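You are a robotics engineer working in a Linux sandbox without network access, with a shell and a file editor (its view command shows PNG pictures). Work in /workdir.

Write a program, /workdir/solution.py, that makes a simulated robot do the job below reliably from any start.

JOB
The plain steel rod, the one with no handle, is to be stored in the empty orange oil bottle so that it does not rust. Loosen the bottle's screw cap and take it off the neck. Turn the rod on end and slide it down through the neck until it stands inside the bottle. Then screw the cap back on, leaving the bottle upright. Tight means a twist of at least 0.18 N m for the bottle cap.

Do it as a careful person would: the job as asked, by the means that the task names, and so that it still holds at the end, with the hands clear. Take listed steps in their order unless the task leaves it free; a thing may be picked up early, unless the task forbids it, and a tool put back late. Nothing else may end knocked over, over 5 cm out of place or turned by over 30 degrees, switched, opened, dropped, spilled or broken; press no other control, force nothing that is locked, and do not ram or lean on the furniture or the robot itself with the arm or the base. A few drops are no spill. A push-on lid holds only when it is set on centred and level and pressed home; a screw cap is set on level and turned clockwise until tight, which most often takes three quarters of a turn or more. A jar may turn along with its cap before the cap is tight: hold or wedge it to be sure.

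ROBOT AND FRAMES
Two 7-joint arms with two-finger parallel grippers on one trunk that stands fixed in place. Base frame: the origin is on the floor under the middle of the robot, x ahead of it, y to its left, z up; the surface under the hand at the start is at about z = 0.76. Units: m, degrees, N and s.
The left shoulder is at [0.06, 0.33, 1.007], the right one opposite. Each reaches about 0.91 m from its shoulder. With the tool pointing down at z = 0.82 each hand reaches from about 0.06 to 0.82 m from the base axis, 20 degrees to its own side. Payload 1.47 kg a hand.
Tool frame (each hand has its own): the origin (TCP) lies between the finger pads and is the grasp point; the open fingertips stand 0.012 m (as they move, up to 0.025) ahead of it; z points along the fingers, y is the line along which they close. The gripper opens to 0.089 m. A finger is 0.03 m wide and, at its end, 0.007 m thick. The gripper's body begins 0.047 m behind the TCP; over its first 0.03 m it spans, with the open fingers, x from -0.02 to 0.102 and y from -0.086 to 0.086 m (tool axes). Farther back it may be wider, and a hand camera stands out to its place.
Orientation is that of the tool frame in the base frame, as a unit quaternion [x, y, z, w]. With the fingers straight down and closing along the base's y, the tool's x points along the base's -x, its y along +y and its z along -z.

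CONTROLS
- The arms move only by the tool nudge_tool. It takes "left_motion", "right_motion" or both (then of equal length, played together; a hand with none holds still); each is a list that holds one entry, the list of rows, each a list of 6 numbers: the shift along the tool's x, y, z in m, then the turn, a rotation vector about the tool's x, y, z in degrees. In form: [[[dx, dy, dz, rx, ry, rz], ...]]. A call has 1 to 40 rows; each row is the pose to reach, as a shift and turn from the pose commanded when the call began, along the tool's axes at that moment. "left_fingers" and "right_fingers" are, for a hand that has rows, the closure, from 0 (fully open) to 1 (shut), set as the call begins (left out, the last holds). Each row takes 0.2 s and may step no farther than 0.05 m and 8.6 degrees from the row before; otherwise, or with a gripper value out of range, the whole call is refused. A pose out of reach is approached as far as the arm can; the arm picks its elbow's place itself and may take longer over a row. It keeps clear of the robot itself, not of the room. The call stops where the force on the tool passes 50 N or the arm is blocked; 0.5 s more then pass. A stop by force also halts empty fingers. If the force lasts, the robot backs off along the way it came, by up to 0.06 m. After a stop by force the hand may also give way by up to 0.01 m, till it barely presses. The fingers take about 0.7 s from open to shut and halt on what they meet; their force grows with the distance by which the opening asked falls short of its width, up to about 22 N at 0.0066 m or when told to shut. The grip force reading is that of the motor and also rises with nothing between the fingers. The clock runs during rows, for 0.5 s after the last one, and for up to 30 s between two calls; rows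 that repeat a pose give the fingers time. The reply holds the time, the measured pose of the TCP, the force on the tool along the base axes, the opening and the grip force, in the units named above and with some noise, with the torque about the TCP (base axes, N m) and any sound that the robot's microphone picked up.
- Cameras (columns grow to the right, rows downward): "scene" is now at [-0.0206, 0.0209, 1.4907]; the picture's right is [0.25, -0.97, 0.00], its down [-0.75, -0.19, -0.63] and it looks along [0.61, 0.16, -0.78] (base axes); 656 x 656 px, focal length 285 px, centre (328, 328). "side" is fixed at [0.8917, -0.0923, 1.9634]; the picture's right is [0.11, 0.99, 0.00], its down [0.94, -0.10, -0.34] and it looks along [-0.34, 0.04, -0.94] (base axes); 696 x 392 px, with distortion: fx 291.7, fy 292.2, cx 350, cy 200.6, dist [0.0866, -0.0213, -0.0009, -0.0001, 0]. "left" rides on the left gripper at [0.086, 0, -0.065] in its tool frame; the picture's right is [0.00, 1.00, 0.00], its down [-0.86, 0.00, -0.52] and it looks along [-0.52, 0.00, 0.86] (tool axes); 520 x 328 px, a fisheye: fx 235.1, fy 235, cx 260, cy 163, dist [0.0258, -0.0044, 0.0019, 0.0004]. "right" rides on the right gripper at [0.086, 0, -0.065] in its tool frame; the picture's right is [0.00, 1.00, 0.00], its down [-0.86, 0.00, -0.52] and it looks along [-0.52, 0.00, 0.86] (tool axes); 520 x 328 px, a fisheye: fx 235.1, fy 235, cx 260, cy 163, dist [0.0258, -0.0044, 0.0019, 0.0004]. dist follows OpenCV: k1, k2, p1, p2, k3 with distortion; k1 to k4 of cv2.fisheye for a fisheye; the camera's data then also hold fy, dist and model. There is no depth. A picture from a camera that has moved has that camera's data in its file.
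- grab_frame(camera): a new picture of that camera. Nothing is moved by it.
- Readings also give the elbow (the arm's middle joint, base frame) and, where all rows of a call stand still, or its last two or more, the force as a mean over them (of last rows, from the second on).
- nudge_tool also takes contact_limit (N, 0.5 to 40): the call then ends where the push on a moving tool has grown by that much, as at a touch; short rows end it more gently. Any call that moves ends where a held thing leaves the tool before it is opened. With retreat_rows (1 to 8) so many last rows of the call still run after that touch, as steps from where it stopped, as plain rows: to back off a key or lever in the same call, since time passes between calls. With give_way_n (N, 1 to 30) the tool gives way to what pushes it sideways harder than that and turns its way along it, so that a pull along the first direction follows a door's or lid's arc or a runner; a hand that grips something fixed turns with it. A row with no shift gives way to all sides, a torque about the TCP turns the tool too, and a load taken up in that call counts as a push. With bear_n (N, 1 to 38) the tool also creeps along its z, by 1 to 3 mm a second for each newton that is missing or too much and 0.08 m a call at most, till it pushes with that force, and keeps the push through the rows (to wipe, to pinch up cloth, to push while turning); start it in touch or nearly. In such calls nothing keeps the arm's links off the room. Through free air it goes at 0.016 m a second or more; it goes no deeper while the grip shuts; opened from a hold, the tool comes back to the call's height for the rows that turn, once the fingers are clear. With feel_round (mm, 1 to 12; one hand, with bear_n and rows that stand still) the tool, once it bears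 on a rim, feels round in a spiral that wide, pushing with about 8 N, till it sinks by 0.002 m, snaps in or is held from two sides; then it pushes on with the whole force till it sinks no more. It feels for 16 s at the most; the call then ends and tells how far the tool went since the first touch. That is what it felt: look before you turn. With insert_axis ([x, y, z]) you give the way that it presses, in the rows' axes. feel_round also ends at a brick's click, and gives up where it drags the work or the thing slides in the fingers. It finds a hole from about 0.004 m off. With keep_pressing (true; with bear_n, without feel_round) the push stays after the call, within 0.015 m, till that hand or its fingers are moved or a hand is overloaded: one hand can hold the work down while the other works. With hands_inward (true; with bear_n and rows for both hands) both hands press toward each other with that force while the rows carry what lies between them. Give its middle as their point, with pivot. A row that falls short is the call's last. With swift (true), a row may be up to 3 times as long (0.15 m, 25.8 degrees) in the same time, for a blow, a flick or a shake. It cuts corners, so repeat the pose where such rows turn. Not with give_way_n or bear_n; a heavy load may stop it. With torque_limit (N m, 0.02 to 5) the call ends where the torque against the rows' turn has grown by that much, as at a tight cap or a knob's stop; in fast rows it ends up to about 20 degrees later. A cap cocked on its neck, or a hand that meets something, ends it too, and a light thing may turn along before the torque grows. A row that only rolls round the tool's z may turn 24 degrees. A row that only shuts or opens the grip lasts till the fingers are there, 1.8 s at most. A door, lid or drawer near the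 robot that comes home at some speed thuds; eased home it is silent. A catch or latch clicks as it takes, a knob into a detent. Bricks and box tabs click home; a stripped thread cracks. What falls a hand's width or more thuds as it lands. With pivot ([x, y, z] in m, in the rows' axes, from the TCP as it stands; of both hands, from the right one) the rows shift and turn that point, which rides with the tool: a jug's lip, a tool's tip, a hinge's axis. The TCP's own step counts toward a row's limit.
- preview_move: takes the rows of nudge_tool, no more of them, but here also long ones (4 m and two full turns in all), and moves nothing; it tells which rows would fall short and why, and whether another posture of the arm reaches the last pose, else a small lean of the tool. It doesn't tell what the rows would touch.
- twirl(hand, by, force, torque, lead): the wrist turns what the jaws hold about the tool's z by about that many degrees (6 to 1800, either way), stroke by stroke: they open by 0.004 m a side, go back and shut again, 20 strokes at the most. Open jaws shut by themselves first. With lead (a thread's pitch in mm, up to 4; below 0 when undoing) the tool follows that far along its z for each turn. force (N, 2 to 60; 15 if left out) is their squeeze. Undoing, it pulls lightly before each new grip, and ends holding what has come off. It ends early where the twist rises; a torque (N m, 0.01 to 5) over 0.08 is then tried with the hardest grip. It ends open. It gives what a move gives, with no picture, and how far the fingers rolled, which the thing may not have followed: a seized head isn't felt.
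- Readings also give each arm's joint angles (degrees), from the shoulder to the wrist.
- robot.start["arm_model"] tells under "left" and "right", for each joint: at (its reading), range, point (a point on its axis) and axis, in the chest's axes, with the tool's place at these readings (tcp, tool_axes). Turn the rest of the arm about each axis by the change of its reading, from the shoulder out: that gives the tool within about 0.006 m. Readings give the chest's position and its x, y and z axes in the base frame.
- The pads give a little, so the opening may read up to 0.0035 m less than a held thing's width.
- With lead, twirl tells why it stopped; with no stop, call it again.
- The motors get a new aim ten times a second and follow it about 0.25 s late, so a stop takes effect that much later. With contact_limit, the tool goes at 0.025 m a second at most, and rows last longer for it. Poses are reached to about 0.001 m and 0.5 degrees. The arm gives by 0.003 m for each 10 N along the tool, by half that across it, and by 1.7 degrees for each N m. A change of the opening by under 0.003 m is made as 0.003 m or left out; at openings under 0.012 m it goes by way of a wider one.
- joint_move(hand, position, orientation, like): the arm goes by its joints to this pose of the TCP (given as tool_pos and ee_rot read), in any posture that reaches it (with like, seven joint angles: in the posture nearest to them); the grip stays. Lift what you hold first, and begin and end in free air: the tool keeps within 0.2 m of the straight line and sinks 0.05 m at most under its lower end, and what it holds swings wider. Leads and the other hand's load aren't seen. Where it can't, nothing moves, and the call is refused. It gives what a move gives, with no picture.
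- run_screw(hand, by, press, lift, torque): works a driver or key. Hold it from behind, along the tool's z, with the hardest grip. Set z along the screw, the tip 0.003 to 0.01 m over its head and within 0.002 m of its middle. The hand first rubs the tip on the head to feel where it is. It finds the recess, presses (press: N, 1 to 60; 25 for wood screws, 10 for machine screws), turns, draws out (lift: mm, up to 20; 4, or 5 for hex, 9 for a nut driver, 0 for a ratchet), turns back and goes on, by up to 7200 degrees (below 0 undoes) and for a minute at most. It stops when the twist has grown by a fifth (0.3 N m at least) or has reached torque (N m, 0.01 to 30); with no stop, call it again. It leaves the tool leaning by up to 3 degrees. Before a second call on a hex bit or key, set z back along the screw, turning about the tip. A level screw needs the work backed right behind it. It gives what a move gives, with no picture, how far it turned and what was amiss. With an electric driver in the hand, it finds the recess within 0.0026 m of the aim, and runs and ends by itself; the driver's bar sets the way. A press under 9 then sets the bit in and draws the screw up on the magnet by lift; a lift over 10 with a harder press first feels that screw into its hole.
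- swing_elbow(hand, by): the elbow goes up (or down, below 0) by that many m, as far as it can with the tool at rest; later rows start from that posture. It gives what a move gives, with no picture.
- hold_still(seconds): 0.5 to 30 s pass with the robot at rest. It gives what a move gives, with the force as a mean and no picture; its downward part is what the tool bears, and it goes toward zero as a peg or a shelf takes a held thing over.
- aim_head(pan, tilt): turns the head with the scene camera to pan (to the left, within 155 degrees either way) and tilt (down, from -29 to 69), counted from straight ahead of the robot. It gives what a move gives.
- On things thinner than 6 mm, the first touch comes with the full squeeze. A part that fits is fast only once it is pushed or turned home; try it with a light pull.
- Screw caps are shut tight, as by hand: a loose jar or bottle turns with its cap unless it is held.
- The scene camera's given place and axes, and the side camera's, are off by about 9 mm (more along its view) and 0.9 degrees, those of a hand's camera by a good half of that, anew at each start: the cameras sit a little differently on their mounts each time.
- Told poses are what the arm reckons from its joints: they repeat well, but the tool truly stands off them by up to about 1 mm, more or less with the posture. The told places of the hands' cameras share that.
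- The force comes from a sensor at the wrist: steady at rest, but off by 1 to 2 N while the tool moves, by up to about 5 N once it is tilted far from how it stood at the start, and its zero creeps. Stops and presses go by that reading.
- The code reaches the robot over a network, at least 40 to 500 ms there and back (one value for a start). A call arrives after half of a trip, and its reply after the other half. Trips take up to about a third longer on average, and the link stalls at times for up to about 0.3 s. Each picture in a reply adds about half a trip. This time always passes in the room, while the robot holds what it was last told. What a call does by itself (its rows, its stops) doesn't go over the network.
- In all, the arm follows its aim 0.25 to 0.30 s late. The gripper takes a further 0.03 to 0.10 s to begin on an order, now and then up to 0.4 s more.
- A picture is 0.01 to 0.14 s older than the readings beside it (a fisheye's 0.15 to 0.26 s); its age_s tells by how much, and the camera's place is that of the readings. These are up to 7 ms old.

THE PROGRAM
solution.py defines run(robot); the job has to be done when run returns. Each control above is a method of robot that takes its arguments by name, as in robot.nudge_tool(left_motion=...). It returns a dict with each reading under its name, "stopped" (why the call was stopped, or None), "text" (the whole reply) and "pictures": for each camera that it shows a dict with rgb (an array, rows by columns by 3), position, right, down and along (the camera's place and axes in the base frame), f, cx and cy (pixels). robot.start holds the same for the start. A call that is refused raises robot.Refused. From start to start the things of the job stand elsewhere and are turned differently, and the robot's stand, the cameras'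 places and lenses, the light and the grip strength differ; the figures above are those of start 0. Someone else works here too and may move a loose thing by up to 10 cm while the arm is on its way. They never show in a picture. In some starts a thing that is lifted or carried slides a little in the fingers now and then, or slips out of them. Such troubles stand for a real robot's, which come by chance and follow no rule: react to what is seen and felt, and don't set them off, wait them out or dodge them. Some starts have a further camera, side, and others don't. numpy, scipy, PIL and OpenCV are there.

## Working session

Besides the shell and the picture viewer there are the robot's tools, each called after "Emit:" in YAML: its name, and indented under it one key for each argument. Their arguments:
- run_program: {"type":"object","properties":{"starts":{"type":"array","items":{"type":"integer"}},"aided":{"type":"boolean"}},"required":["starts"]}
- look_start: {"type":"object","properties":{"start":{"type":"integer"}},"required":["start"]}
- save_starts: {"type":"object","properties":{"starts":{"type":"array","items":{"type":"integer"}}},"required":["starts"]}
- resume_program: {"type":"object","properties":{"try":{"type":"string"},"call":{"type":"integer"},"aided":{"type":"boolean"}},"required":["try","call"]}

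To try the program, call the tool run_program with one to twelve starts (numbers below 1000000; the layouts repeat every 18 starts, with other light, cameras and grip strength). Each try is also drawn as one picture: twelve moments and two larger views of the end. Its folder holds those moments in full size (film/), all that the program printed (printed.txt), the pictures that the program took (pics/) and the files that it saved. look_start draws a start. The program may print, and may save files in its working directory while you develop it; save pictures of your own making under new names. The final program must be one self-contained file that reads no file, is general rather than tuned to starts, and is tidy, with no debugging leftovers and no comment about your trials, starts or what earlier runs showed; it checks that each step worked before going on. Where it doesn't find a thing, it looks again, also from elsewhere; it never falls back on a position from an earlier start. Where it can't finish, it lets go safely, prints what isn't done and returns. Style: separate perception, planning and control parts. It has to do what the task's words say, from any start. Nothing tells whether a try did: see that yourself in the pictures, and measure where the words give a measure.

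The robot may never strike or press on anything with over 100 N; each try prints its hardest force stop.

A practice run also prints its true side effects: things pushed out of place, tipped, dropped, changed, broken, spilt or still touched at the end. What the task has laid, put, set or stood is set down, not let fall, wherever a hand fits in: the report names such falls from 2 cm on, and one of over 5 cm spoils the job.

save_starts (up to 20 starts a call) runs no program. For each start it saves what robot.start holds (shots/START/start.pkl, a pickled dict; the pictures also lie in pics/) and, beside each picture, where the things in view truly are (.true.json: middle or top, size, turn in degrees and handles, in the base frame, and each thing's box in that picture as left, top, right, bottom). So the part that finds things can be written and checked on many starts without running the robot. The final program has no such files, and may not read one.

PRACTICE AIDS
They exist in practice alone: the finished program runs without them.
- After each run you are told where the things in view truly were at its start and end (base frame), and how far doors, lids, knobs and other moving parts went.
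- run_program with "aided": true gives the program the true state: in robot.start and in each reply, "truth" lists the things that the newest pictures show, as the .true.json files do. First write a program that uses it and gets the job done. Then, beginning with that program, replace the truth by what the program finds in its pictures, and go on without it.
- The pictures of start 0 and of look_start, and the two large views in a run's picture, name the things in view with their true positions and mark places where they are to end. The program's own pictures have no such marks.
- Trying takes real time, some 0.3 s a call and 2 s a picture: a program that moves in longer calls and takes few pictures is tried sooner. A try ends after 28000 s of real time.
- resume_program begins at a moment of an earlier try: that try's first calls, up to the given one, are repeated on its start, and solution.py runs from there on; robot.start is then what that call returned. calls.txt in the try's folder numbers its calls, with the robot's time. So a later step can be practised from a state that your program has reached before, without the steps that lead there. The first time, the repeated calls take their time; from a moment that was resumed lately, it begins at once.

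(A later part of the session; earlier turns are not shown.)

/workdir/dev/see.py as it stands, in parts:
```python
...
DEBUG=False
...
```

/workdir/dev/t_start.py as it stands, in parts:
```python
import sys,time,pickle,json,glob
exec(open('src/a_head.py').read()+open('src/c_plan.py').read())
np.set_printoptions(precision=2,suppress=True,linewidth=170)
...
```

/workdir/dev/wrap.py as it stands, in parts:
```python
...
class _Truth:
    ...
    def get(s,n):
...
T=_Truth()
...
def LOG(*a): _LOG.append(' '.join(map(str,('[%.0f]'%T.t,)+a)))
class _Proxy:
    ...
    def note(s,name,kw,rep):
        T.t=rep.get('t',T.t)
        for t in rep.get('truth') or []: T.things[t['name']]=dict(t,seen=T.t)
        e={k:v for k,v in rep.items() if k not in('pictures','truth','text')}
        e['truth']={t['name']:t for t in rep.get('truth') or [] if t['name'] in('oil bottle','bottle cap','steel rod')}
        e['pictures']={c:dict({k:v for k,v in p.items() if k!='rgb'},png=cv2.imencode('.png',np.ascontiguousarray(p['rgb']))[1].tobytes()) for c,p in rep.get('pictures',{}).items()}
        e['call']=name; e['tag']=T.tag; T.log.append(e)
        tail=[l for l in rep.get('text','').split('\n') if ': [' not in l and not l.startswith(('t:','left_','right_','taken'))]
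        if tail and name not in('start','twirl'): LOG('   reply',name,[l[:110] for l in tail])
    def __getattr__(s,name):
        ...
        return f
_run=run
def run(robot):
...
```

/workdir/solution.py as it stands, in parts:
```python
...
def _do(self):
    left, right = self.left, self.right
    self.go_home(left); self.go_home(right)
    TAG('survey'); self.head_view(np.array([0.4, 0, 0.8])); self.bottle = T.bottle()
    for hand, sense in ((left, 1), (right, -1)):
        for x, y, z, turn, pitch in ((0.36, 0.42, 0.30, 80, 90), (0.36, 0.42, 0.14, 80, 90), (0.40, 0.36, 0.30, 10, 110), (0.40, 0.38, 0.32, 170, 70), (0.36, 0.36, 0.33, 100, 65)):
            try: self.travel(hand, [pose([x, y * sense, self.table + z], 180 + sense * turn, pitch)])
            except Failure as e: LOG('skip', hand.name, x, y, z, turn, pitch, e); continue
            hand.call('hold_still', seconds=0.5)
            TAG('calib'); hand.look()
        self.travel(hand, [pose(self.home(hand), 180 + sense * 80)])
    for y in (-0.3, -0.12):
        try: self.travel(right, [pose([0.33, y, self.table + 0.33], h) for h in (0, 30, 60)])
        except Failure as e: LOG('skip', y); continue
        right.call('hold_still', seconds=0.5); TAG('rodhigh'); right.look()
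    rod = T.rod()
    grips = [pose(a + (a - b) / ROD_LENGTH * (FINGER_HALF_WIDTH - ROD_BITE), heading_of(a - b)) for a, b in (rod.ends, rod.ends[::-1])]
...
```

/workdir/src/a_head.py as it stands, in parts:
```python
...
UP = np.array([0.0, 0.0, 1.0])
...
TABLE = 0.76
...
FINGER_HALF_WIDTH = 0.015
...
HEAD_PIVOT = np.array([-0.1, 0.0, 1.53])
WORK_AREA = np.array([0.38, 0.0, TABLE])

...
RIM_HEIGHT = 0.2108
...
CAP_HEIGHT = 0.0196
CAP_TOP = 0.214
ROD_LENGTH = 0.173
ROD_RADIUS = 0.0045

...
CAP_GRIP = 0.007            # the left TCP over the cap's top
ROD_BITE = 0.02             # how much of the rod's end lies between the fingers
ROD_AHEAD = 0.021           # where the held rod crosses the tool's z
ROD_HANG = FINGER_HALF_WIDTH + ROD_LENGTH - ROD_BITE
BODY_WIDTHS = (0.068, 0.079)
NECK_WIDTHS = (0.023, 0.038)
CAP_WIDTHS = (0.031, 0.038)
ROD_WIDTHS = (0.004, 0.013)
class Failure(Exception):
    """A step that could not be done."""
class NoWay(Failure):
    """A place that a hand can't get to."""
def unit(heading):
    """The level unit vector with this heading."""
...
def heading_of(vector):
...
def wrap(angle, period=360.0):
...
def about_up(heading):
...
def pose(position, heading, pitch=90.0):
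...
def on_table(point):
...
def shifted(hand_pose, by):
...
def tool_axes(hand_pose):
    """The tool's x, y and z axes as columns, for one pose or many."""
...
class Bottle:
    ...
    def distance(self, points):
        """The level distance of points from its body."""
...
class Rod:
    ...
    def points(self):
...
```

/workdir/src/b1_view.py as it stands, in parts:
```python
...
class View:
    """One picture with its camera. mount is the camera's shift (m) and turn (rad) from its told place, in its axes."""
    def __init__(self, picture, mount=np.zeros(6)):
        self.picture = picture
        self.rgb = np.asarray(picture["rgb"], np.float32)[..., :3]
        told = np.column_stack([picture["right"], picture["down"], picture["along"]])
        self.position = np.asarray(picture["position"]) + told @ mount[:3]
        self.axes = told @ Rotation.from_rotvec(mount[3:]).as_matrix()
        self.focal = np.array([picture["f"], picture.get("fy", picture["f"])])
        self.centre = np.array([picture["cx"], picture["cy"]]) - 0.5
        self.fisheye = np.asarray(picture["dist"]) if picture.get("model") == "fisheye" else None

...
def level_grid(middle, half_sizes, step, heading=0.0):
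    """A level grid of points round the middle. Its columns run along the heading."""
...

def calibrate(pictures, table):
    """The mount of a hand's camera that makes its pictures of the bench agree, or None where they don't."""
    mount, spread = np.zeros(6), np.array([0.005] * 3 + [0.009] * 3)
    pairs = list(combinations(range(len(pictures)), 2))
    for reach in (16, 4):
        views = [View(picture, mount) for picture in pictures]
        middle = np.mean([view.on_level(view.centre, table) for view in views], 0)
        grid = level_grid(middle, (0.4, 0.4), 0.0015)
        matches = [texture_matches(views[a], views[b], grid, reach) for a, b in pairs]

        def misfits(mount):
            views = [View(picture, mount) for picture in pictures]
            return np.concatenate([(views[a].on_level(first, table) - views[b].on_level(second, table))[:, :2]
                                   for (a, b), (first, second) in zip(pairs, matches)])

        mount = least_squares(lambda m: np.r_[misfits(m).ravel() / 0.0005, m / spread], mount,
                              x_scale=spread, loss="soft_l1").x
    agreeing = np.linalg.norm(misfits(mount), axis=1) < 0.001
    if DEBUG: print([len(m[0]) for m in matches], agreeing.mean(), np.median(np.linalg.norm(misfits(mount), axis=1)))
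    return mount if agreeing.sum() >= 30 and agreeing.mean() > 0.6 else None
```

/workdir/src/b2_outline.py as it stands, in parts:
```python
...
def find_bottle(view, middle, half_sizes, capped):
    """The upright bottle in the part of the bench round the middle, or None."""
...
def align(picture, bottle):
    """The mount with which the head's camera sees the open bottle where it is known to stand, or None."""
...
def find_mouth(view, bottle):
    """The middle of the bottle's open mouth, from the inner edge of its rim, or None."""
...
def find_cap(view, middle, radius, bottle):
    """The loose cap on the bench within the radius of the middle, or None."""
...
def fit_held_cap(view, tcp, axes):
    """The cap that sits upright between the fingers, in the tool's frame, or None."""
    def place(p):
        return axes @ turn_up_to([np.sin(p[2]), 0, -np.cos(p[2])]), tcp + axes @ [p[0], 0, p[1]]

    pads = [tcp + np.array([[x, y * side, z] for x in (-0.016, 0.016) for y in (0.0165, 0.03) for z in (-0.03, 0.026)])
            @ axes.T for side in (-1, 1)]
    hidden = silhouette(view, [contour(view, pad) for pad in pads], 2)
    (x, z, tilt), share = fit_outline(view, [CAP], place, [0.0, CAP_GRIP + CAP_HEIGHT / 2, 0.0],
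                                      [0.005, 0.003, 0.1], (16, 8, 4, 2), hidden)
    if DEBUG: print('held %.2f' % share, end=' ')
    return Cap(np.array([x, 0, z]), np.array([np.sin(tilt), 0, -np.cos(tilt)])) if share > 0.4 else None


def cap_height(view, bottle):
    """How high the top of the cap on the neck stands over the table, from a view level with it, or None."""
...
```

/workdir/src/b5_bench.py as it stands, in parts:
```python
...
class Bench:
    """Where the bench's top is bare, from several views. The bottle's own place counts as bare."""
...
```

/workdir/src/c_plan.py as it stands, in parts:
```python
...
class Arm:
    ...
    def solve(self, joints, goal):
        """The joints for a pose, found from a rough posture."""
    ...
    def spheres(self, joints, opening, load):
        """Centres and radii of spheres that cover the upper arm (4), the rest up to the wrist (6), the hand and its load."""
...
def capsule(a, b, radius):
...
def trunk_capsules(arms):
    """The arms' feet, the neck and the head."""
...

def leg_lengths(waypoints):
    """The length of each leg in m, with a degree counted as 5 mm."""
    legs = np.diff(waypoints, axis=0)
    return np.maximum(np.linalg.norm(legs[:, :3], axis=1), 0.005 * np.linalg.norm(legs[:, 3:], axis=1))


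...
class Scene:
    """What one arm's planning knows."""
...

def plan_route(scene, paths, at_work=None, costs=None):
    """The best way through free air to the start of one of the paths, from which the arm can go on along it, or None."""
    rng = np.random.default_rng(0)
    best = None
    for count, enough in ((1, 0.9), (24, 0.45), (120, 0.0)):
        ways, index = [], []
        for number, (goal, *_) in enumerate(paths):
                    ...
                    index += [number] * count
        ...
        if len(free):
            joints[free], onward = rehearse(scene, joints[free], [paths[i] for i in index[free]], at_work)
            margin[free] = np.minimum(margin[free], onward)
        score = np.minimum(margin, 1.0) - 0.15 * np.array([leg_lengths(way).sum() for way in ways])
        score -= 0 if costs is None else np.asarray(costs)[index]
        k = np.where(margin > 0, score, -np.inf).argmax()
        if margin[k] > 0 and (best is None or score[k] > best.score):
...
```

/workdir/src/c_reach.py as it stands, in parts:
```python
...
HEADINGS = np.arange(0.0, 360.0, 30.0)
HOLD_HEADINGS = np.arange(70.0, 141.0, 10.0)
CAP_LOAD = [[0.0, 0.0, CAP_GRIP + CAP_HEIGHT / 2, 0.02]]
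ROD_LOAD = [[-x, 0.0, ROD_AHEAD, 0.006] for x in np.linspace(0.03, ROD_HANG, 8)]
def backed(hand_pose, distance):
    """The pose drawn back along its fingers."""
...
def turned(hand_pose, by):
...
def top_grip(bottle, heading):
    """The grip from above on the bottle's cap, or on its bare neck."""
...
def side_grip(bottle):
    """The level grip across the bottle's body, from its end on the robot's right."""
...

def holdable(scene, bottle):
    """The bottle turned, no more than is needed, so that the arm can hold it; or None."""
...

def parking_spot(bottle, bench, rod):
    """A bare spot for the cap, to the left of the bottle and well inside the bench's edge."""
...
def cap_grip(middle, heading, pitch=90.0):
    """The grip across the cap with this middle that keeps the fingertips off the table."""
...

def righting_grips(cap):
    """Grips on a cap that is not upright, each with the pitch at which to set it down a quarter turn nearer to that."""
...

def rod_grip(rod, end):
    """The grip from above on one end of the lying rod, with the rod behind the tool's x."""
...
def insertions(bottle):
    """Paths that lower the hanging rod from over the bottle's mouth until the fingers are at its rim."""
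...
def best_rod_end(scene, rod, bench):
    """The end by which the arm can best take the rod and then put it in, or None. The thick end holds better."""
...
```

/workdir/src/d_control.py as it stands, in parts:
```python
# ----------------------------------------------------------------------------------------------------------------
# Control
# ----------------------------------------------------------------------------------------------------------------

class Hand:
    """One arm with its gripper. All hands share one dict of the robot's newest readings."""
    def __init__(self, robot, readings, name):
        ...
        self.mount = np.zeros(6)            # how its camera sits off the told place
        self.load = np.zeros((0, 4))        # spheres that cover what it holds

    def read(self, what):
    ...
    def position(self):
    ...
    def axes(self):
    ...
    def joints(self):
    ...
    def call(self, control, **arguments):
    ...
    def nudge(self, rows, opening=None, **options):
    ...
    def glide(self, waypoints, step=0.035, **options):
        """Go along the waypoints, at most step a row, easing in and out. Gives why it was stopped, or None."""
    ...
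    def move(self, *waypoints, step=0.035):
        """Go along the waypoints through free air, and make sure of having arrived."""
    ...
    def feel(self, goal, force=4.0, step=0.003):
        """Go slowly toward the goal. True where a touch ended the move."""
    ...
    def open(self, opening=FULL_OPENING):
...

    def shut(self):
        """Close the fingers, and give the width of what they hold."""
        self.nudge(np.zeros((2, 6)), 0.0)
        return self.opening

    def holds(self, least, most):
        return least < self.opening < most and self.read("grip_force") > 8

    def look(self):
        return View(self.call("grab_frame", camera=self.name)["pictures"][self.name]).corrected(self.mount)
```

View /workdir/v/a.png

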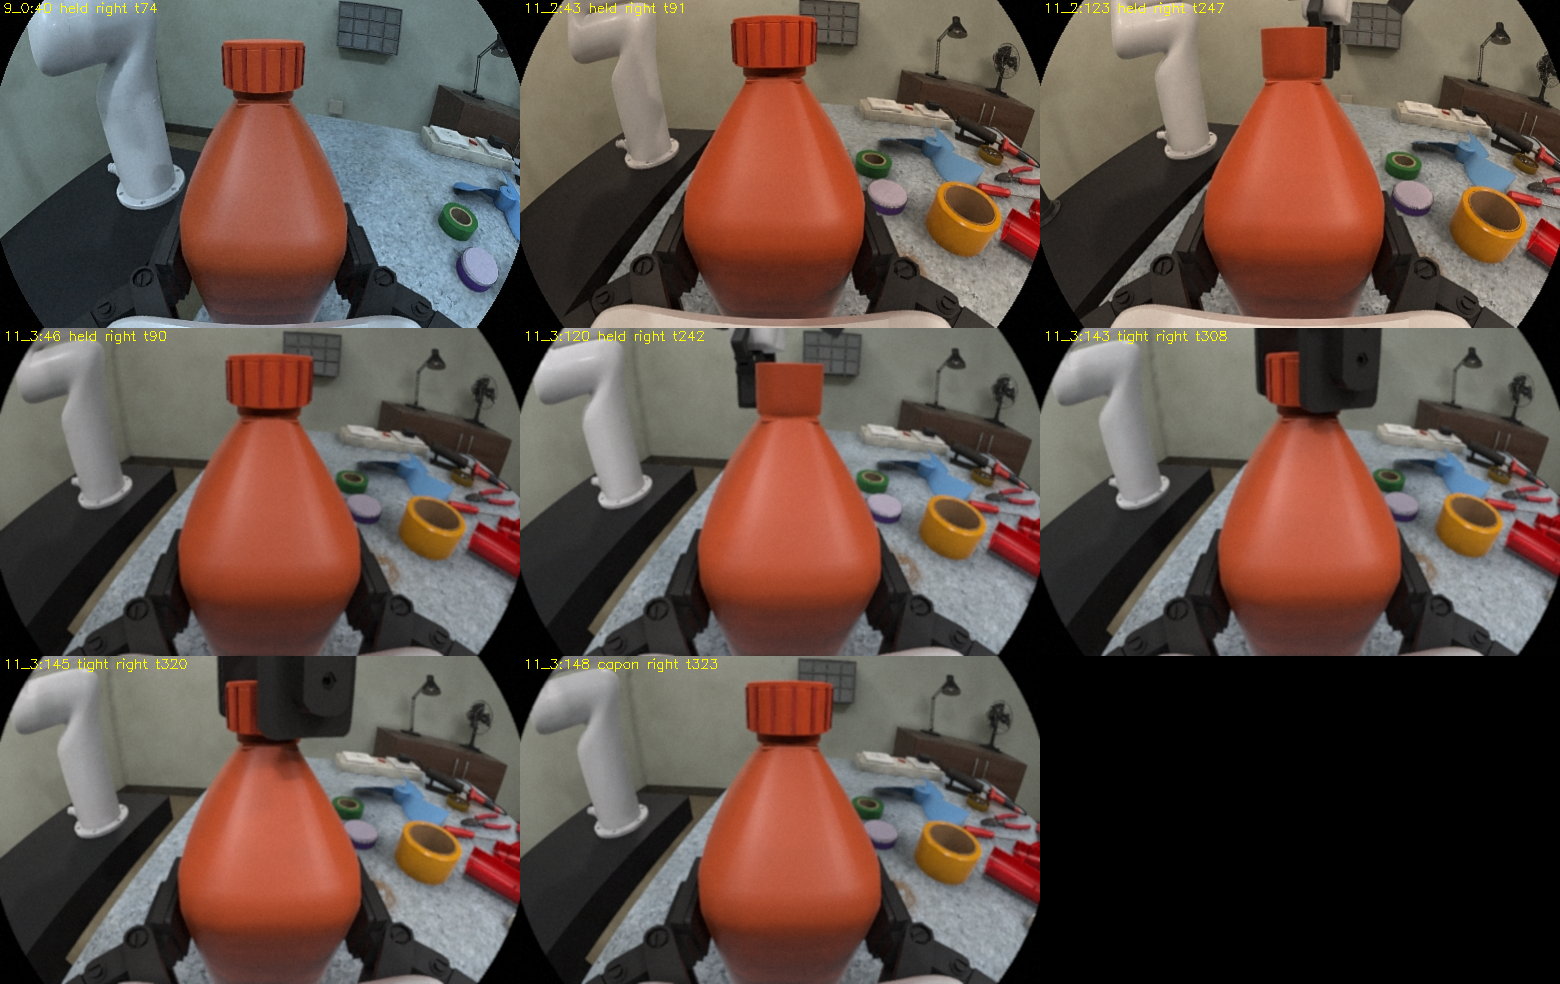

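```bash
cd /workdir && python3 - <<'E'
p='src/d_control.py'; s=open(p).read()
s=s.replace("# Control\n","# Control: the robot\n")
s=s.replace("self.load = np.zeros((0, 4))        # spheres","self.load = []                      # spheres").replace("self.load = np.zeros((0, 4))","self.load = []")
a=s.index('    def shut(self)')
s=s[:a]+'''    def shut(self):
        self.nudge(np.zeros((2, 6)), 0.0)

    def holds(self, widths):
        return widths[0] < self.opening < widths[1] and self.read("grip_force") > 8

    def look(self):
        self.call("hold_still", seconds=0.5)
        return View(self.call("grab_frame", camera=self.name)["pictures"][self.name], self.mount)


@dataclass
class World:
    """What is known of the things."""
    bench: Bench = None
    bottle: Bottle = None
    capped: bool = True
    cap_spot: np.ndarray = None     # where the loose cap was last known
    rod: Rod = None                 # as it was last seen lying
    rod_spot: np.ndarray = None     # where it was last known
    rod_inside: bool = False


class Body:
    """Both arms and the head, and their moves through free air."""

    def __init__(self, robot, world):
        self.robot, self.world = robot, world
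        readings = dict(robot.start)
        self.left, self.right = self.hands = [Hand(robot, readings, name) for name in ("left", "right")]

    def scene(self, hand):
        other = self.right if hand is self.left else self.left
        centres, radii = other.arm.spheres(other.joints[None], other.opening, other.load)
        return Scene(hand.arm, hand.joints, hand.pose, hand.opening, hand.load, trunk_capsules([hand.arm, other.arm]),
                     [capsule(centre, centre, radius) for centre, radius in zip(centres[0], radii)], self.world.bottle)

    def travel(self, hand, paths, at_work=None):
        """Go to the start of one of the paths, from which the arm can go on along it. Gives that path."""
        route = plan_route(self.scene(hand), paths, at_work)
        if route is None:
            raise NoWay(f"the {hand.name} hand has no free way")
        hand.move(*route.waypoints, step=0.022 if hand.load else 0.035)
        return paths[route.path]

    def home(self, hand):
        """The hand's resting pose, on its own side and away from the bottle."""
        side = 1 if hand is self.left else -1
        aside = max(0.42, side * self.world.bottle.foot[1] + 0.24) if self.world.bottle else 0.42
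        return pose([0.38, side * aside, TABLE + 0.33], 180 + side * 80)

    def go_home(self, hand):
        """Go to the resting pose, and take a roomy posture there."""
        home = self.home(hand)
        self.travel(hand, [[pose(home[:3], heading)] for heading in (home[3], hand.pose[3])])
        like = hand.arm.solve(np.radians(HOME_POSTURE), home)
        if np.abs(like - hand.joints).max() > 0.2:
            hand.call("joint_move", hand=hand.name, position=home[:3].tolist(), like=np.degrees(like).tolist(),
                      orientation=Rotation.from_matrix(tool_axes(home)).as_quat().tolist())

    def look_from(self, hand, poses):
        """The hand's view from one of these poses, or None where it can get to none of them."""
        try:
            self.travel(hand, [[one] for one in poses])
        except NoWay:
            return None
        return hand.look()

    def look_down(self, hand, point):
        return self.look_from(hand, [pose(point, heading) for heading in (hand.pose[3], *HEADINGS[::2])])

    def aim_head(self, point):
        direction = point - HEAD_PIVOT
        self.robot.aim_head(pan=heading_of(direction),
                            tilt=float(np.degrees(np.arctan2(-direction[2], np.hypot(*direction[:2])))))

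    def head_picture(self):
        return self.robot.grab_frame(camera="scene")["pictures"]["scene"]
'''
open(p,'w').write(s)
p='src/a_head.py'; s=open(p).read()
s=s.replace('''WORK_AREA =''','''HOME_POSTURE = (75, -45, -50, 120, -35, 95, -80)    # degrees, roughly
WORK_AREA =''')
open(p,'w').write(s)
p='src/c_plan.py'; s=open(p).read()
s=s.replace("def plan_route(scene, paths, at_work=None, costs=None):","def plan_route(scene, paths, at_work=None):").replace("        score -= 0 if costs is None else np.asarray(costs)[index]\n","")
s=s.replace('''def leg_lengths(waypoints):
    """The length of each leg in m, with a degree counted as 5 mm."""
''','''def leg_lengths(waypoints):
    """The length of each leg in m, with a degree counted as 5 mm."""
''')
s=s.replace("[paths[i] for i in index[free]], at_work)","[[paths[i][0], *paths[i]] for i in index[free]], at_work)")
open(p,'w').write(s)
E
cat > src/d_scout.py <<'E'

# ----------------------------------------------------------------------------------------------------------------
# Control: taking the cameras to the things
# ----------------------------------------------------------------------------------------------------------------

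# Poses from which a hand's camera is calibrated: shift (ahead, outward, up) and outward turn from home, and pitch.
CALIBRATION_POSES = ((-0.02, 0.0, -0.03, 0, 90), (-0.02, 0.0, -0.19, 0, 90), (0.02, -0.06, -0.03, -70, 110),
                     (0.02, -0.04, -0.01, 90, 70), (-0.02, -0.06, 0.0, 20, 65))
SEARCH_SPOTS = [on_table([x, y]) for x in (0.34, 0.5) for y in (-0.42, -0.2, 0.02, 0.24, 0.46)]


def spots_round(point):
    """Where to look for a thing that was last known at this point: there first, then ever farther off."""
    ring = [point + unit(heading) * 0.14 for heading in (90.0, 270.0, 0.0)]
    return [point, *ring, *sorted(SEARCH_SPOTS, key=lambda spot: np.linalg.norm(spot - point))]


class Scout:
    """Looks for the things, measures them, and keeps the world up to date."""

    def __init__(self, body, world):
        self.body, self.world = body, world
        self.left, self.right = body.hands

    def survey(self):
        """Find the bottle, calibrate the hands' cameras, and map the bench."""
        for hand in self.body.hands:
            self.body.go_home(hand)
        self.search_bottle()
        views = self.calibrate_camera(self.left) + self.calibrate_camera(self.right)
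        views += [self.search_rod(), self.measure_bottle()]
        self.world.bench = Bench(views, self.world.bottle)

    def calibrate_camera(self, hand):
        """Set the mount of the hand's camera. Gives the views taken for it."""
        home = self.body.home(hand)
        side = np.sign(home[1])
        for shift in ([0.0, 0.0, 0.0], [0.02, -0.05 * side, 0.0]):
            poses = [pose(home[:3] + shift + [ahead, side * outward, up], home[3] + side * turn, pitch)
                     for ahead, outward, up, turn, pitch in CALIBRATION_POSES]
            pictures = [view.picture for view in (self.body.look_from(hand, [one]) for one in poses) if view]
            mount = calibrate(pictures) if len(pictures) > 2 else None
            if mount is not None:
                hand.mount = mount
                break
        return [View(picture, hand.mount) for picture in pictures]

    def bottle_views(self):
        for aside in (0.0, 0.25, -0.25):
            self.body.aim_head(WORK_AREA + [0.0, aside, 0.1])
            yield View(self.body.head_picture())
        for hand, side in zip(self.body.hands, (1, -1)):
            yield self.body.look_from(hand, [pose([0.36, 0.2 * side, TABLE + 0.36], 180 - 60 * side)])

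    def search_bottle(self):
        """Find the bottle roughly, wherever it stands."""
        for view in self.bottle_views():
            bottle = view and find_bottle(view, WORK_AREA, (0.25, 0.45), self.world.capped)
            if bottle:
                self.world.bottle = bottle
                return
        raise Failure("the bottle is not seen standing on the bench")

    def measure_bottle(self):
        """Measure the bottle from straight above it. Gives that view."""
        world = self.world
        for height in (0.09, 0.09, 0.13, 0.09, 0.13):
            view = self.body.look_down(self.left, world.bottle.foot + UP * (CAP_TOP + height))
            seen = view and find_bottle(view, world.bottle.foot, (0.14, 0.14), world.capped)
            if seen is None:
                self.body.go_home(self.left)
                self.search_bottle()
                continue
            off, world.bottle = np.linalg.norm(seen.foot - world.bottle.foot), seen
            if off < 0.03:
                return view
        raise Failure("the bottle can't be made out from above")

    def confirm_bottle(self, view):
        """Make sure from this view that the bottle still stands where it did."""
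        known = self.world.bottle
        seen = find_bottle(view, known.foot, (0.13, 0.13), self.world.capped)
        self.world.bottle = seen or known
        if seen is None or np.linalg.norm(seen.foot - known.foot) > 0.008 or abs(wrap(seen.heading - known.heading, 180)) > 6:
            raise Failure("the bottle is not where it stood")

    def watch_neck(self):
        """Fix the head on the open bottle's neck. Gives its view, aligned on the bottle, with both hands away."""
        self.measure_bottle()
        for hand in self.body.hands:
            self.body.go_home(hand)
        self.body.aim_head(self.world.bottle.foot + UP * RIM_HEIGHT)
        picture = self.body.head_picture()
        mount = align(picture, self.world.bottle)
        if mount is None:
            raise Failure("the head doesn't see the bottle where the hand did")
        return View(picture, mount)

    def search_rod(self):
        """Find the lying rod, wherever it is. Gives the view that shows it."""
        world = self.world
        for spot in spots_round(world.rod_spot):
            view = self.body.look_from(self.right, [pose(spot + UP * 0.29, heading) for heading in (150, 180, 210)])
            rod = view and find_rod(view, spot, 0.22)
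            if rod:
                world.rod, world.rod_spot = rod, on_table(rod.ends.mean(0))
                return view
        raise Failure("the rod is not seen on the bench")

    def search_cap(self):
        """Find the loose cap roughly, wherever it is."""
        world = self.world
        for spot in spots_round(world.cap_spot):
            view = self.body.look_down(self.left, spot + UP * 0.27)
            cap = view and find_cap(view, spot, 0.35, world.bottle)
            if cap:
                return cap
        raise Failure("the cap is not seen on the bench")

    def measure_cap(self):
        """The loose cap and how it lies, seen from nearby: if it lies on its side, along its axis."""
        cap = self.search_cap()
        for _ in range(4):
            self.world.cap_spot = on_table(cap.middle)
            on_side = abs(cap.top[2]) < 0.5
            headings = heading_of(cap.top) + np.array([0, 180]) if on_side else HEADINGS
            for height in (0.1, 0.18, 0.26):
                poses = [backed(pose(cap.middle, heading, 105 if on_side else 90), height) for heading in headings]
                view = self.body.look_from(self.left, poses)
                seen = view and find_cap(view, self.world.cap_spot, 0.15, self.world.bottle)
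                if seen:
                    break
            if seen and np.linalg.norm(seen.middle - cap.middle) < 0.02 and abs(seen.top @ cap.top) > 0.9:
                return seen
            cap = seen or self.search_cap()
        raise Failure("the cap can't be made out")
E
cat > src/e_job.py <<'E'

# ----------------------------------------------------------------------------------------------------------------
# Control: the job
# ----------------------------------------------------------------------------------------------------------------

TIGHT_TORQUE = 0.3          # N m, well over what counts as tight and within what the fingers can pass on
TOP_OPENING = 0.06
ROD_OPENING = 0.036


class Job:
    """The job's steps. Each begins by looking how things stand, so that it can be tried again after a mishap."""

    def __init__(self, robot):
        self.world = World(rod_spot=WORK_AREA - [0.02, 0.2, 0.0])
        self.body = Body(robot, self.world)
        self.scout = Scout(self.body, self.world)
        self.left, self.right = self.body.hands
        self.own_shift, self.own_turn = np.zeros(3), 0.0    # by which the robot has moved the bottle
        self.tight_height = None                            # of the cap's top before it was loosened

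    # The steps.

    def open_bottle(self):
        if self.is_capped():
            self.hold_bottle()
            self.tight_height = self.tight_height or cap_height(self.right.look(), self.world.bottle)
            self.take_cap_off()
            self.release_bottle()
            if self.is_capped():
                raise Failure("the cap is still on the neck")

    def store_rod(self):
        if not self.world.rod_inside:
            before = self.scout.watch_neck()
            self.take_rod()
            self.lower_rod(self.aim_rod(before), before)

    def close_bottle(self):
        self.body.go_home(self.right)
        if self.is_capped():
            self.hold_bottle()
        else:
            self.ready_cap()
            self.hold_bottle()
            self.take_cap()
            self.seat_cap()
        self.tighten_cap()
        self.release_bottle()

    def put_bottle_back(self):
        if np.linalg.norm(self.own_shift) > 0.01 or abs(self.own_turn) > 10:
            self.body.go_home(self.right)
            self.scout.measure_bottle()
            self.move_bottle(-self.own_shift, -self.own_turn)

    def clear_hands(self):
        for hand in self.body.hands:
            self.body.go_home(hand)

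    def let_go(self):
        """Set down what the hands carry, open them and draw them back."""
        world, left, right = self.world, self.left, self.right
        for hand in self.body.hands:
            hand.call("hold_still", seconds=1.0)
        if left.load:
            world.cap_spot = on_table(left.position)
            if left.holds(CAP_WIDTHS):
                left.glide([backed(left.pose, 0.03)], 0.01)
                self.set_cap_down()
        if right.load:
            world.rod_spot = on_table(right.position)
            if right.holds(ROD_WIDTHS):
                self.lay_rod_down()
        for hand in self.body.hands:
            hand.open(max(hand.opening + 0.015, ROD_OPENING))
            hand.glide([shifted(hand.pose, UP * 0.004), shifted(backed(hand.pose, 0.08), UP * 0.004)], 0.02)
        self.clear_hands()

    # The bottle.

    def is_capped(self):
        """Whether the cap is on the neck: by sight, and also by touch where that is not as expected."""
        view = self.scout.measure_bottle()
        if (find_mouth(view, self.world.bottle) is None) != self.world.capped:
            self.grip_top()
            self.world.capped = self.left.holds(CAP_WIDTHS)
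            self.release_top()
        return self.world.capped

    def grip_top(self, shift=np.zeros(3), turn=0.0):
        """Grip the cap or the bare neck from above, in a posture that can then shift and turn so much."""
        left, world = self.left, self.world
        grips = [top_grip(world.bottle, heading) for heading in HEADINGS]
        left.open(TOP_OPENING)
        path = self.body.travel(left, [[backed(grip, 0.04), grip, turned(shifted(grip, shift), turn)] for grip in grips], "bottle")
        self.scout.confirm_bottle(left.look())
        grip = top_grip(world.bottle, path[0][3])
        left.move(backed(grip, 0.035))
        if left.feel(grip, step=0.005):
            raise Failure("a finger met the top of the bottle")
        left.shut()
        if not left.holds(NECK_WIDTHS):
            raise Failure("the fingers missed the bottle's neck")

    def release_top(self):
        self.left.open(TOP_OPENING)
        self.left.move(backed(self.left.pose, 0.08))

    def move_bottle(self, shift, turn):
        """Lift the bottle by its top just off the table, shift and turn it, and set it down."""
        left = self.left
        self.grip_top(shift, turn)
        start = left.pose
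        goal = turned(shifted(start, shift), turn)
        try:
            left.move(backed(start, 0.004), backed(goal, 0.004), step=0.015)
            left.feel(backed(goal, -0.001), 3)
        finally:
            self.own_shift += on_table(left.position) - on_table(start)
            self.own_turn += wrap(left.pose[3] - start[3])
        self.world.bottle = Bottle(self.world.bottle.foot + shift, self.world.bottle.heading + turn)
        self.release_top()
        self.scout.measure_bottle()

    def make_room(self, points):
        """Move the bottle away from a thing that lies too close to it to be taken."""
        self.scout.measure_bottle()
        self.move_bottle(shift_aside(self.world.bottle, self.world.bench, points), 0.0)

    def hold_bottle(self):
        """Hold the bottle's body with the right hand, having turned the bottle to suit that hand if need be."""
        right, world = self.right, self.world
        right.open()
        self.scout.measure_bottle()
        turn = turn_for_hold(self.body.scene(right), world.bottle)
        if turn is None:
            raise NoWay("the right hand can't get round the bottle")
        if turn:
            self.move_bottle(np.zeros(3), turn)
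        grip = side_grip(world.bottle)
        self.body.travel(right, [[backed(grip, 0.1), grip]], "bottle")
        for back in (0.045, 0.0):
            self.scout.confirm_bottle(right.look())
            right.move(backed(side_grip(world.bottle), back), step=0.012)
        right.open(BODY_WIDTHS[1])
        right.shut()
        if not right.holds(BODY_WIDTHS):
            raise Failure("the fingers missed the bottle's body")

    def release_bottle(self):
        self.right.open()
        self.right.move(backed(self.right.pose, 0.1), step=0.02)

    # The cap.

    def take_cap_off(self):
        """Unscrew the cap of the held bottle, and set it on the bench."""
        left = self.left
        self.grip_top()
        left.call("twirl", hand=left.name, by=-900, lead=-3, force=20, torque=1.0)
        left.shut()
        self.world.cap_spot = self.world.bottle.foot
        if left.feel(backed(left.pose, 0.025), 6, 0.004) or not left.holds(CAP_WIDTHS):
            raise Failure("the cap did not come away")
        left.load, self.world.capped = CAP_LOAD, False
        left.move(backed(left.pose, 0.015), step=0.01)
        self.set_cap_down()

    def set_cap_down(self, pitch=90.0):
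        """Set the held cap on a bare spot, with the hand at this pitch."""
        left, world = self.left, self.world
        spot = parking_spot(world.bottle, world.bench, world.rod)
        lows = [backed(pose(spot + UP * CAP_HEIGHT / 2, heading, pitch), CAP_AHEAD) for heading in HEADINGS]
        _, low = self.body.travel(left, [[shifted(low, UP * 0.045), low] for low in lows], "table")
        left.feel(shifted(low, -UP * 0.005), 3, 0.004)
        left.open(TOP_OPENING)
        world.cap_spot = spot
        left.move(shifted(backed(left.pose, 0.05), UP * 0.02))

    def take_cap(self, cap=None):
        """Pick up the loose cap. Gives the pitch at which it comes to stand upright, or nearer to that."""
        left, world = self.left, self.world
        cap = cap or self.scout.measure_cap()
        grips, pitches = zip(*cap_grips(cap))
        paths = [[backed(grip, 0.05), grip] for grip in grips]
        left.open(TOP_OPENING)
        chosen = self.body.travel(left, paths, "table")
        seen = find_cap(left.look(), world.cap_spot, 0.05, world.bottle)
        if seen is None or np.linalg.norm(seen.middle - cap.middle) > 0.008:
            raise Failure("the cap is not where it lay")
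        grip = shifted(chosen[1], on_table(seen.middle) - on_table(cap.middle))
        left.move(backed(grip, 0.035))
        if left.feel(grip, 3, 0.004) and np.linalg.norm(left.position - grip[:3]) > 0.005:
            raise Failure("a finger met something on its way round the cap")
        left.shut()
        if not left.holds(CAP_WIDTHS):
            raise Failure("the fingers missed the cap")
        left.load = CAP_LOAD
        left.move(shifted(left.pose, UP * 0.04), step=0.01)
        return next(pitch for path, pitch in zip(paths, pitches) if path is chosen)

    def ready_cap(self):
        """Get the cap to stand upright on the bench, where it can be taken while the bottle is held."""
        for _ in range(6):
            cap = self.scout.measure_cap()
            if is_handy(cap, self.world.bottle):
                return
            try:
                pitch = self.take_cap(cap)
            except NoWay:
                self.make_room(cap.middle[None])
            else:
                self.set_cap_down(pitch)
        raise Failure("the cap can't be stood upright")

    def seat_cap(self):
        """Set the held cap level on the neck of the held bottle, and let go of it there."""
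        left, world = self.left, self.world
        grips = [top_grip(world.bottle, heading) for heading in HEADINGS]
        path = self.body.travel(left, [[backed(grip, 0.06), grip] for grip in grips], "bottle")
        view = left.look()
        self.scout.confirm_bottle(view)
        held, mouth = fit_held_cap(view, left.position, left.axes), find_mouth(view, world.bottle)
        if held is None or abs(held.middle[0]) > 0.007 or abs(held.top[0]) > 0.15:
            raise Failure("the cap sits askew in the fingers")
        if mouth is None:
            raise Failure("the bottle's mouth is not clear")
        seated = pose(mouth - UP * CAP_SEAT - left.axes @ held.middle, path[0][3])
        left.move(backed(seated, 0.02), step=0.01)
        left.feel(backed(seated, -0.002), 4, 0.002)
        if left.position[2] > seated[2] + 0.006 and left.holds(CAP_WIDTHS):
            left.nudge(np.zeros((10, 6)), bear_n=6, feel_round=4)
        if left.position[2] > seated[2] + 0.006 or not left.holds(CAP_WIDTHS):
            raise Failure("the cap did not go onto the neck")
        world.capped = True
        self.release_top()

    def tighten_cap(self):
        """Screw down the cap that sits on the held bottle, and see that it ends as low as it sat at first."""
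        left = self.left
        self.scout.measure_bottle()
        self.grip_top(turn=-330)
        for _ in range(3):
            rolls = np.outer(np.linspace(4, 110, 27), [0, 0, 0, 0, 0, 1])
            if left.nudge(rolls, bear_n=5, torque_limit=0.2)["stopped"]:
                break
        reply = left.call("twirl", hand=left.name, by=540, lead=3, force=20, torque=TIGHT_TORQUE)
        self.release_top()
        height = cap_height(self.right.look(), self.world.bottle)
        if height is None or abs(height - (self.tight_height or CAP_TOP)) > 0.0015:
            self.take_cap_off()
            raise Failure("the cap did not run down its thread")
        if "rose to the torque" not in reply["text"]:
            raise Failure("the cap did not come tight")

    # The rod.

    def reach_over_rod(self):
        """Bring the right hand over the end by which to take the rod, and measure the rod. Gives that end."""
        right, world = self.right, self.world
        self.scout.search_rod()
        for _ in range(4):
            rod = world.rod
            end = best_rod_end(self.body.scene(right), rod, world.bench)
            if end is None:
                self.body.go_home(right)
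                self.make_room(rod.points)
                raise NoWay("the rod lay where it could not be taken")
            grip = rod_grip(rod, end)
            over = shifted(backed(grip, 0.12), -unit(grip[3]) * 0.055)
            self.body.travel(right, [[over, backed(grip, 0.08), grip]], "table")
            seen = find_rod(right.look(), world.rod_spot, 0.13)
            if seen is None:
                self.scout.search_rod()
                continue
            world.rod, world.rod_spot = seen, on_table(seen.ends.mean(0))
            if rod.is_near(seen, 0.03, 0.015):
                return int(np.linalg.norm(seen.ends - rod.ends[end], axis=1).argmin())
        raise Failure("the rod can't be made out")

    def take_rod(self):
        right, world = self.right, self.world
        right.open(ROD_OPENING)
        grip = rod_grip(*(lambda end: (world.rod, end))(self.reach_over_rod()))
        right.move(backed(grip, 0.08), backed(grip, 0.035))
        seen = find_rod(right.look(), world.rod_spot, 0.04)
        if seen is None or not world.rod.is_near(seen, 0.025, 0.008):
            raise Failure("the rod is not where it lay")
        if right.feel(backed(grip, -0.004), 3) and right.position[2] > grip[2] + 0.004:
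            raise Failure("a finger met something on its way round the rod")
        right.move(backed(right.pose, 0.0006))
        right.shut()
        if not right.holds(ROD_WIDTHS):
            raise Failure("the fingers missed the rod")
        right.load = ROD_LOAD
        right.move(backed(right.pose, 0.06), step=0.01)

    def lay_rod_down(self):
        """Lay the held rod back where it was taken from."""
        right, rod = self.right, self.world.rod
        grips = [rod_grip(rod, end) for end in (0, 1)]
        right.glide([shifted(right.pose, UP * 0.04)], 0.015)
        _, grip = self.body.travel(right, [[backed(grip, 0.06), grip] for grip in grips], "table")
        right.feel(backed(grip, -0.002), 3, 0.004)
        self.world.rod_spot = on_table(rod.ends.mean(0))

    def bottle_shift(self, view, before):
        """How far the head sees the bottle to have moved between two views."""
        now, then = (find_bottle(one, self.world.bottle.foot, (0.14, 0.14), False) for one in (view, before))
        if now is None or then is None:
            raise Failure("the head has lost sight of the bottle")
        return now.foot - then.foot

    def aim_rod(self, before):
        """Hang the rod over the bottle, in line with its mouth. Gives the rod's downward direction."""
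        right, world = self.right, self.world
        known = world.bottle
        self.body.travel(right, insertions(known), "bottle")
        for _ in range(4):
            view = View(self.body.head_picture(), before.mount)
            world.bottle = Bottle(known.foot + self.bottle_shift(view, before), known.heading)
            ahead = unit(right.pose[3])
            hanging = find_hanging_rod(view, before, right.position + right.axes[:, 2] * ROD_AHEAD, ahead, ROD_HANG)
            if hanging is None or not right.holds(ROD_WIDTHS):
                raise Failure("the rod is not seen hanging from the fingers")
            grip, down = hanging
            rim = world.bottle.foot + UP * RIM_HEIGHT
            miss = rim - grip - down * (rim[2] - grip[2]) / down[2]
            lean = np.degrees(np.arcsin(down @ ahead))
            if np.linalg.norm(miss) < 0.002 and abs(lean) < 4:
                return down
            if abs(lean) < 4:
                right.move(shifted(right.pose, miss), step=0.015)
            else:
                right.move(shifted(right.pose, on_table(rim) - on_table(grip)) + [0, 0, 0, 0, lean], step=0.015)
        raise Failure("the rod can't be brought in line with the mouth")

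    def lower_rod(self, down, before):
        """Slide the rod down through the neck until the fingers are at the rim, and let it go."""
        right, world = self.right, self.world
        start = right.pose
        depth = (TABLE + RIM_HEIGHT + FINGER_HALF_WIDTH + 0.0015 - start[2]) / down[2]
        aimed = View(self.body.head_picture(), before.mount)
        if right.feel(shifted(start, down * (depth - ROD_HANG + 0.045)), 3):
            raise Failure("the rod did not go into the mouth")
        if np.linalg.norm(self.bottle_shift(View(self.body.head_picture(), before.mount), aimed)) > 0.008:
            right.move(start, step=0.01)
            raise Failure("the bottle has moved from under the rod")
        right.load, world.rod_inside = [], True
        right.feel(shifted(start, down * depth), 3, 0.005)
        right.open(ROD_OPENING)
        right.move(shifted(right.pose, UP * 0.02), shifted(backed(right.pose, 0.08), UP * 0.03))


def run(robot):
    job = Job(robot)
    steps = [("find the things", job.scout.survey, 2), ("take the cap off", job.open_bottle, 6),
             ("put the rod in", job.store_rod, 8), ("screw the cap back on", job.close_bottle, 8),
             ("put the bottle back as it stood", job.put_bottle_back, 3), ("clear the hands", job.clear_hands, 2)]
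    for number, (name, step, tries) in enumerate(steps):
        for _ in range(tries):
            try:
                step()
                break
            except (Failure, robot.Refused) as trouble:
                print(f"While trying to {name}: {trouble}.")
                try:
                    job.let_go()
                except (Failure, robot.Refused) as trouble:
                    print(f"While letting go: {trouble}.")
        else:
            print("Not done:", "; ".join(name for name, _, _ in steps[number:]))
            return
    print("The rod is in the bottle, and the cap is tight.")
E
python3 - <<'E'
p='src/e_job.py'; s=open(p).read()
s=s.replace("        grip = rod_grip(*(lambda end: (world.rod, end))(self.reach_over_rod()))\n","        end = self.reach_over_rod()\n        grip = rod_grip(world.rod, end)\n")
open(p,'w').write(s)
p='src/a_head.py'; s=open(p).read()
s=s.replace('''ROD_BITE =''','''CAP_AHEAD = CAP_GRIP + CAP_HEIGHT / 2
ROD_BITE =''').replace('''CAP_TOP = 0.214
''','''CAP_TOP = 0.214
CAP_SEAT = 0.0038           # the middle of the cap under the rim, where its thread begins
''')
s=s.rstrip()+'''

    def is_near(self, other, along, across):
        """Whether the other's ends lie within these distances of this one's, whichever way round."""
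        turn = about_up(heading_of(self.ends[0] - self.ends[1]))
        return any((np.abs((ends - self.ends) @ turn)[:, :2] < [along, across]).all() for ends in (other.ends, other.ends[::-1]))

'''
open(p,'w').write(s)
p='src/b1_view.py'; s=open(p).read()
s=s.replace("self.picture = picture","self.picture, self.mount = picture, mount").replace("def calibrate(pictures, table):","def calibrate(pictures):").replace("view.centre, table)","view.centre, TABLE)").replace("first, table)","first, TABLE)").replace("second, table)","second, TABLE)")
open(p,'w').write(s)
p='src/b2_outline.py'; s=open(p).read()
s=s.replace("[0.0, CAP_GRIP + CAP_HEIGHT / 2, 0.0]","[0.0, CAP_AHEAD, 0.0]")
open(p,'w').write(s)
p='src/c_reach.py'; s=open(p).read()
s=s.replace("CAP_GRIP + CAP_HEIGHT / 2","CAP_AHEAD")
a=s.index('def holdable'); b=s.index('def parking_spot')
s=s[:a]+'''def turn_for_hold(scene, bottle):
    """The least turn of the bottle after which the arm can hold it well, or None."""
    best, best_margin = None, 0.0
    for turn in sorted([0.0, *wrap(HOLD_HEADINGS - bottle.heading, 180)], key=abs):
        choice = Bottle(bottle.foot, bottle.heading + turn)
        grip = side_grip(choice)
        if HOLD_HEADINGS[0] - 1 < grip[3] < HOLD_HEADINGS[-1] + 1:
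            route = plan_route(replace(scene, bottle=choice, other_arm=[]), [[backed(grip, 0.1), grip]], "bottle")
            if route and route.margin > best_margin + 0.05:
                best, best_margin = turn, route.margin
            if best_margin > (0.7 if best else 0.4):
                break
    return best


def shift_aside(bottle, bench, points):
    """A short shift of the bottle over the bare bench that leaves a hand room round the points."""
    shifts = level_grid(np.zeros(3), (0.12, 0.12), 0.01).reshape(-1, 3)
    ways = shifts[:, None] * np.linspace(0, 1, 7)[:, None]
    gap = bottle.distance(points - ways[:, :, None]).min(2)
    room = bench.room(bottle.foot + ways).clip(0, 0.08)
    free = (gap >= gap[:, :1] - 0.002).all(1) & (room >= room[:, :1] - 0.005).all(1)
    score = gap[:, -1].clip(0, 0.11) - 0.3 * np.linalg.norm(shifts, axis=1)
    return shifts[np.where(free, score, -np.inf).argmax()]


'''+s[b:]
a=s.index('def righting_grips'); b=s.index('def rod_grip')
s=s[:a]+'''def cap_grips(cap):
    """Grips on the loose cap, each with the pitch at which to set it down upright; or, if upside down, on its side."""
    if cap.top[2] > 0.5:
        return [(cap_grip(cap.middle, heading), 90) for heading in HEADINGS]
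    if cap.top[2] < -0.5:
        return [(cap_grip(cap.middle, heading, 112), 30) for heading in HEADINGS]
    return [(cap_grip(cap.middle, heading_of(cap.top) + turn, first), last)
            for turn, first, last in ((0, 112, 35), (180, 45, 115))]


def is_handy(cap, bottle):
    """Whether the cap stands upright, clear of the bottle and of the hand that is to hold the bottle."""
    return cap.top[2] > 0.5 and bottle.distance(cap.middle) > 0.07 and cap.middle[1] > bottle.foot[1] + 0.04


'''+s[b:]
open(p,'w').write(s)
E
sed -i 's/calibrate(\[p for e,p in pics(r,\[.calib.\],\[cam\])\],0.76)/calibrate([p for e,p in pics(r,["calib","calibrate_camera"],[cam])])/' dev/see.py
python3 - <<'E'
p='/workdir/dev/wrap.py'; s=open(p).read()
a=s.index('_run=run')
s=s[:a]+'''import io as _io, contextlib as _cl, functools as _ft, time as _tm
def _err(name,out):
    try:
        if out is None: return 'NONE'
        if isinstance(out,Bottle):
            b=T.bottle(); return 'at %s h%.0f err %s %.1f'%(out.foot[:2].round(3),out.heading,((out.foot-b.foot)[:2]*1000).round(1),wrap(out.heading-b.heading,180))
        if isinstance(out,Rod):
            r=T.rod(); u=(r.ends[1]-r.ends[0])/ROD_LENGTH; d=out.ends.mean(0)-r.ends.mean(0)
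            return 'at %s err along %.1f across %.1f turn %.1f'%(out.ends[:,:2].round(3).tolist(),1000*d@u,1000*np.cross(u,d)[2],wrap(heading_of(out.ends[1]-out.ends[0])-heading_of(u)))
        if name=='find_cap':
            c=T.things['bottle cap']; return 'at %s top %s err %s tilt %s'%(out.middle.round(3),out.top.round(2),(1000*(out.middle-c['centre'])).round(1),c.get('tilt'))
        if name=='find_mouth': return 'err %s'%((out-T.bottle().foot)[:2]*1000).round(1)
    except KeyError: pass
    if isinstance(out,Bottle): return 'at %s h%.0f'%(out.foot[:2].round(3),out.heading)
    if isinstance(out,Rod): return 'at %s'%out.ends[:,:2].round(3).tolist()
    if isinstance(out,Route): return 'margin %.2f len %.2f'%(out.margin,leg_lengths(out.waypoints).sum())
    return str(out).replace('array','').replace('\\n',' ')
_DEPTH=[0]
def _watch(name):
    f=globals()[name]
    def g(*a,**k):
        buf=_io.StringIO(); _DEPTH[0]+=1
        try:
            with _cl.redirect_stdout(buf): out=f(*a,**k)
        finally: _DEPTH[0]-=1
        if not _DEPTH[0] and not(name=='plan_route' and out and out.margin>.45): LOG('     #%d %s: %s | %s'%(len(T.log)-1,name,_err(name,out),buf.getvalue().replace('\\n',' ')[:120]))
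        return out
    globals()[name]=g
for _n in 'calibrate find_bottle align find_mouth find_cap fit_held_cap cap_height find_rod find_hanging_rod plan_route turn_for_hold best_rod_end shift_aside parking_spot'.split(): _watch(_n)
def _trace(cls,name):
    f=getattr(cls,name)
    def g(self,*a,**k):
        old=T.tag; T.tag=name
        if cls is Job: LOG('#%d %s'%(len(T.log)-1,name))
        try: return f(self,*a,**k)
        except Failure as e:
            if not hasattr(e,'told'): e.told=1; LOG('FAIL in',name,e,'| cap',T.get('bottle cap'),'rod',T.get('steel rod'))
            raise
        finally: T.tag=old
    setattr(cls,name,g)
for _c in (Job,Scout):
    for _n,_f in list(vars(_c).items()):
        if callable(_f) and _n not in('__init__','bottle_views'): _trace(_c,_n)
_feel,_shut,_call=Hand.feel,Hand.shut,Hand.call
def _f(s,g,*a,**k):
    o=_feel(s,g,*a,**k); LOG('     feel',s.name,o,'short by',((s.position-g[:3])*1000).round(1),s.read('contact_force')); return o
def _s(s): _shut(s); LOG('     shut',s.name,s.opening,s.read('grip_force'))
def _c(s,control,**k):
    r=_call(s,control,**k)
    if control=='twirl' or 'bear_n' in k: LOG('     ',control,r['text'].split('\\n')[-3:] if control=='twirl' else '',r['stopped'],s.pose.round(4),s.read('ft_torque'),s.read('contact_force'))
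    return r
Hand.feel,Hand.shut,Hand.call=_f,_s,_c
_run=run
def run(robot):
    try: _run(_Proxy(robot))
    except Exception: LOG(_tb.format_exc()); print(_tb.format_exc()[-300:])
    open('log.txt','w').write('\\n'.join(_LOG)+'\\n')
    _pk.dump(T.log,open('log.pkl','wb'))
'''
s=s.replace("if tail and name not in('start','twirl'): LOG('   reply',name,[l[:110] for l in tail])","tail=[l[:100] for l in tail if 'as much as was asked' not in l and 'amount asked' not in l]\n        if tail and name not in('start','twirl'): LOG('   reply',name,tail)")
open(p,'w').write(s)
E
cat > build.sh <<'E'
#!/bin/bash
# build.sh dev [extra.py] | final
cd /workdir
if [ "$1" = final ]; then cat src/*.py | grep -v "if DEBUG" > solution.py
else (cat src/a_head.py; echo "DEBUG=True"; cat src/[b-e]*.py; cat $2 /dev/null; cat dev/wrap.py) > solution.py; fi
python3 -c "import ast;ast.parse(open('/workdir/solution.py').read())" && python3 -c "exec(open('/workdir/solution.py').read())" && wc -l solution.py
E
chmod +x build.sh; ls src; ./build.sh dev; python3 -m pyflakes solution.py 2>/dev/null | head
```

```text
a_head.py
b1_view.py
b2_outline.py
b4_rod.py
b5_bench.py
c_plan.py
c_reach.py
d_control.py
d_scout.py
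e_job.py
1704 solution.py
```

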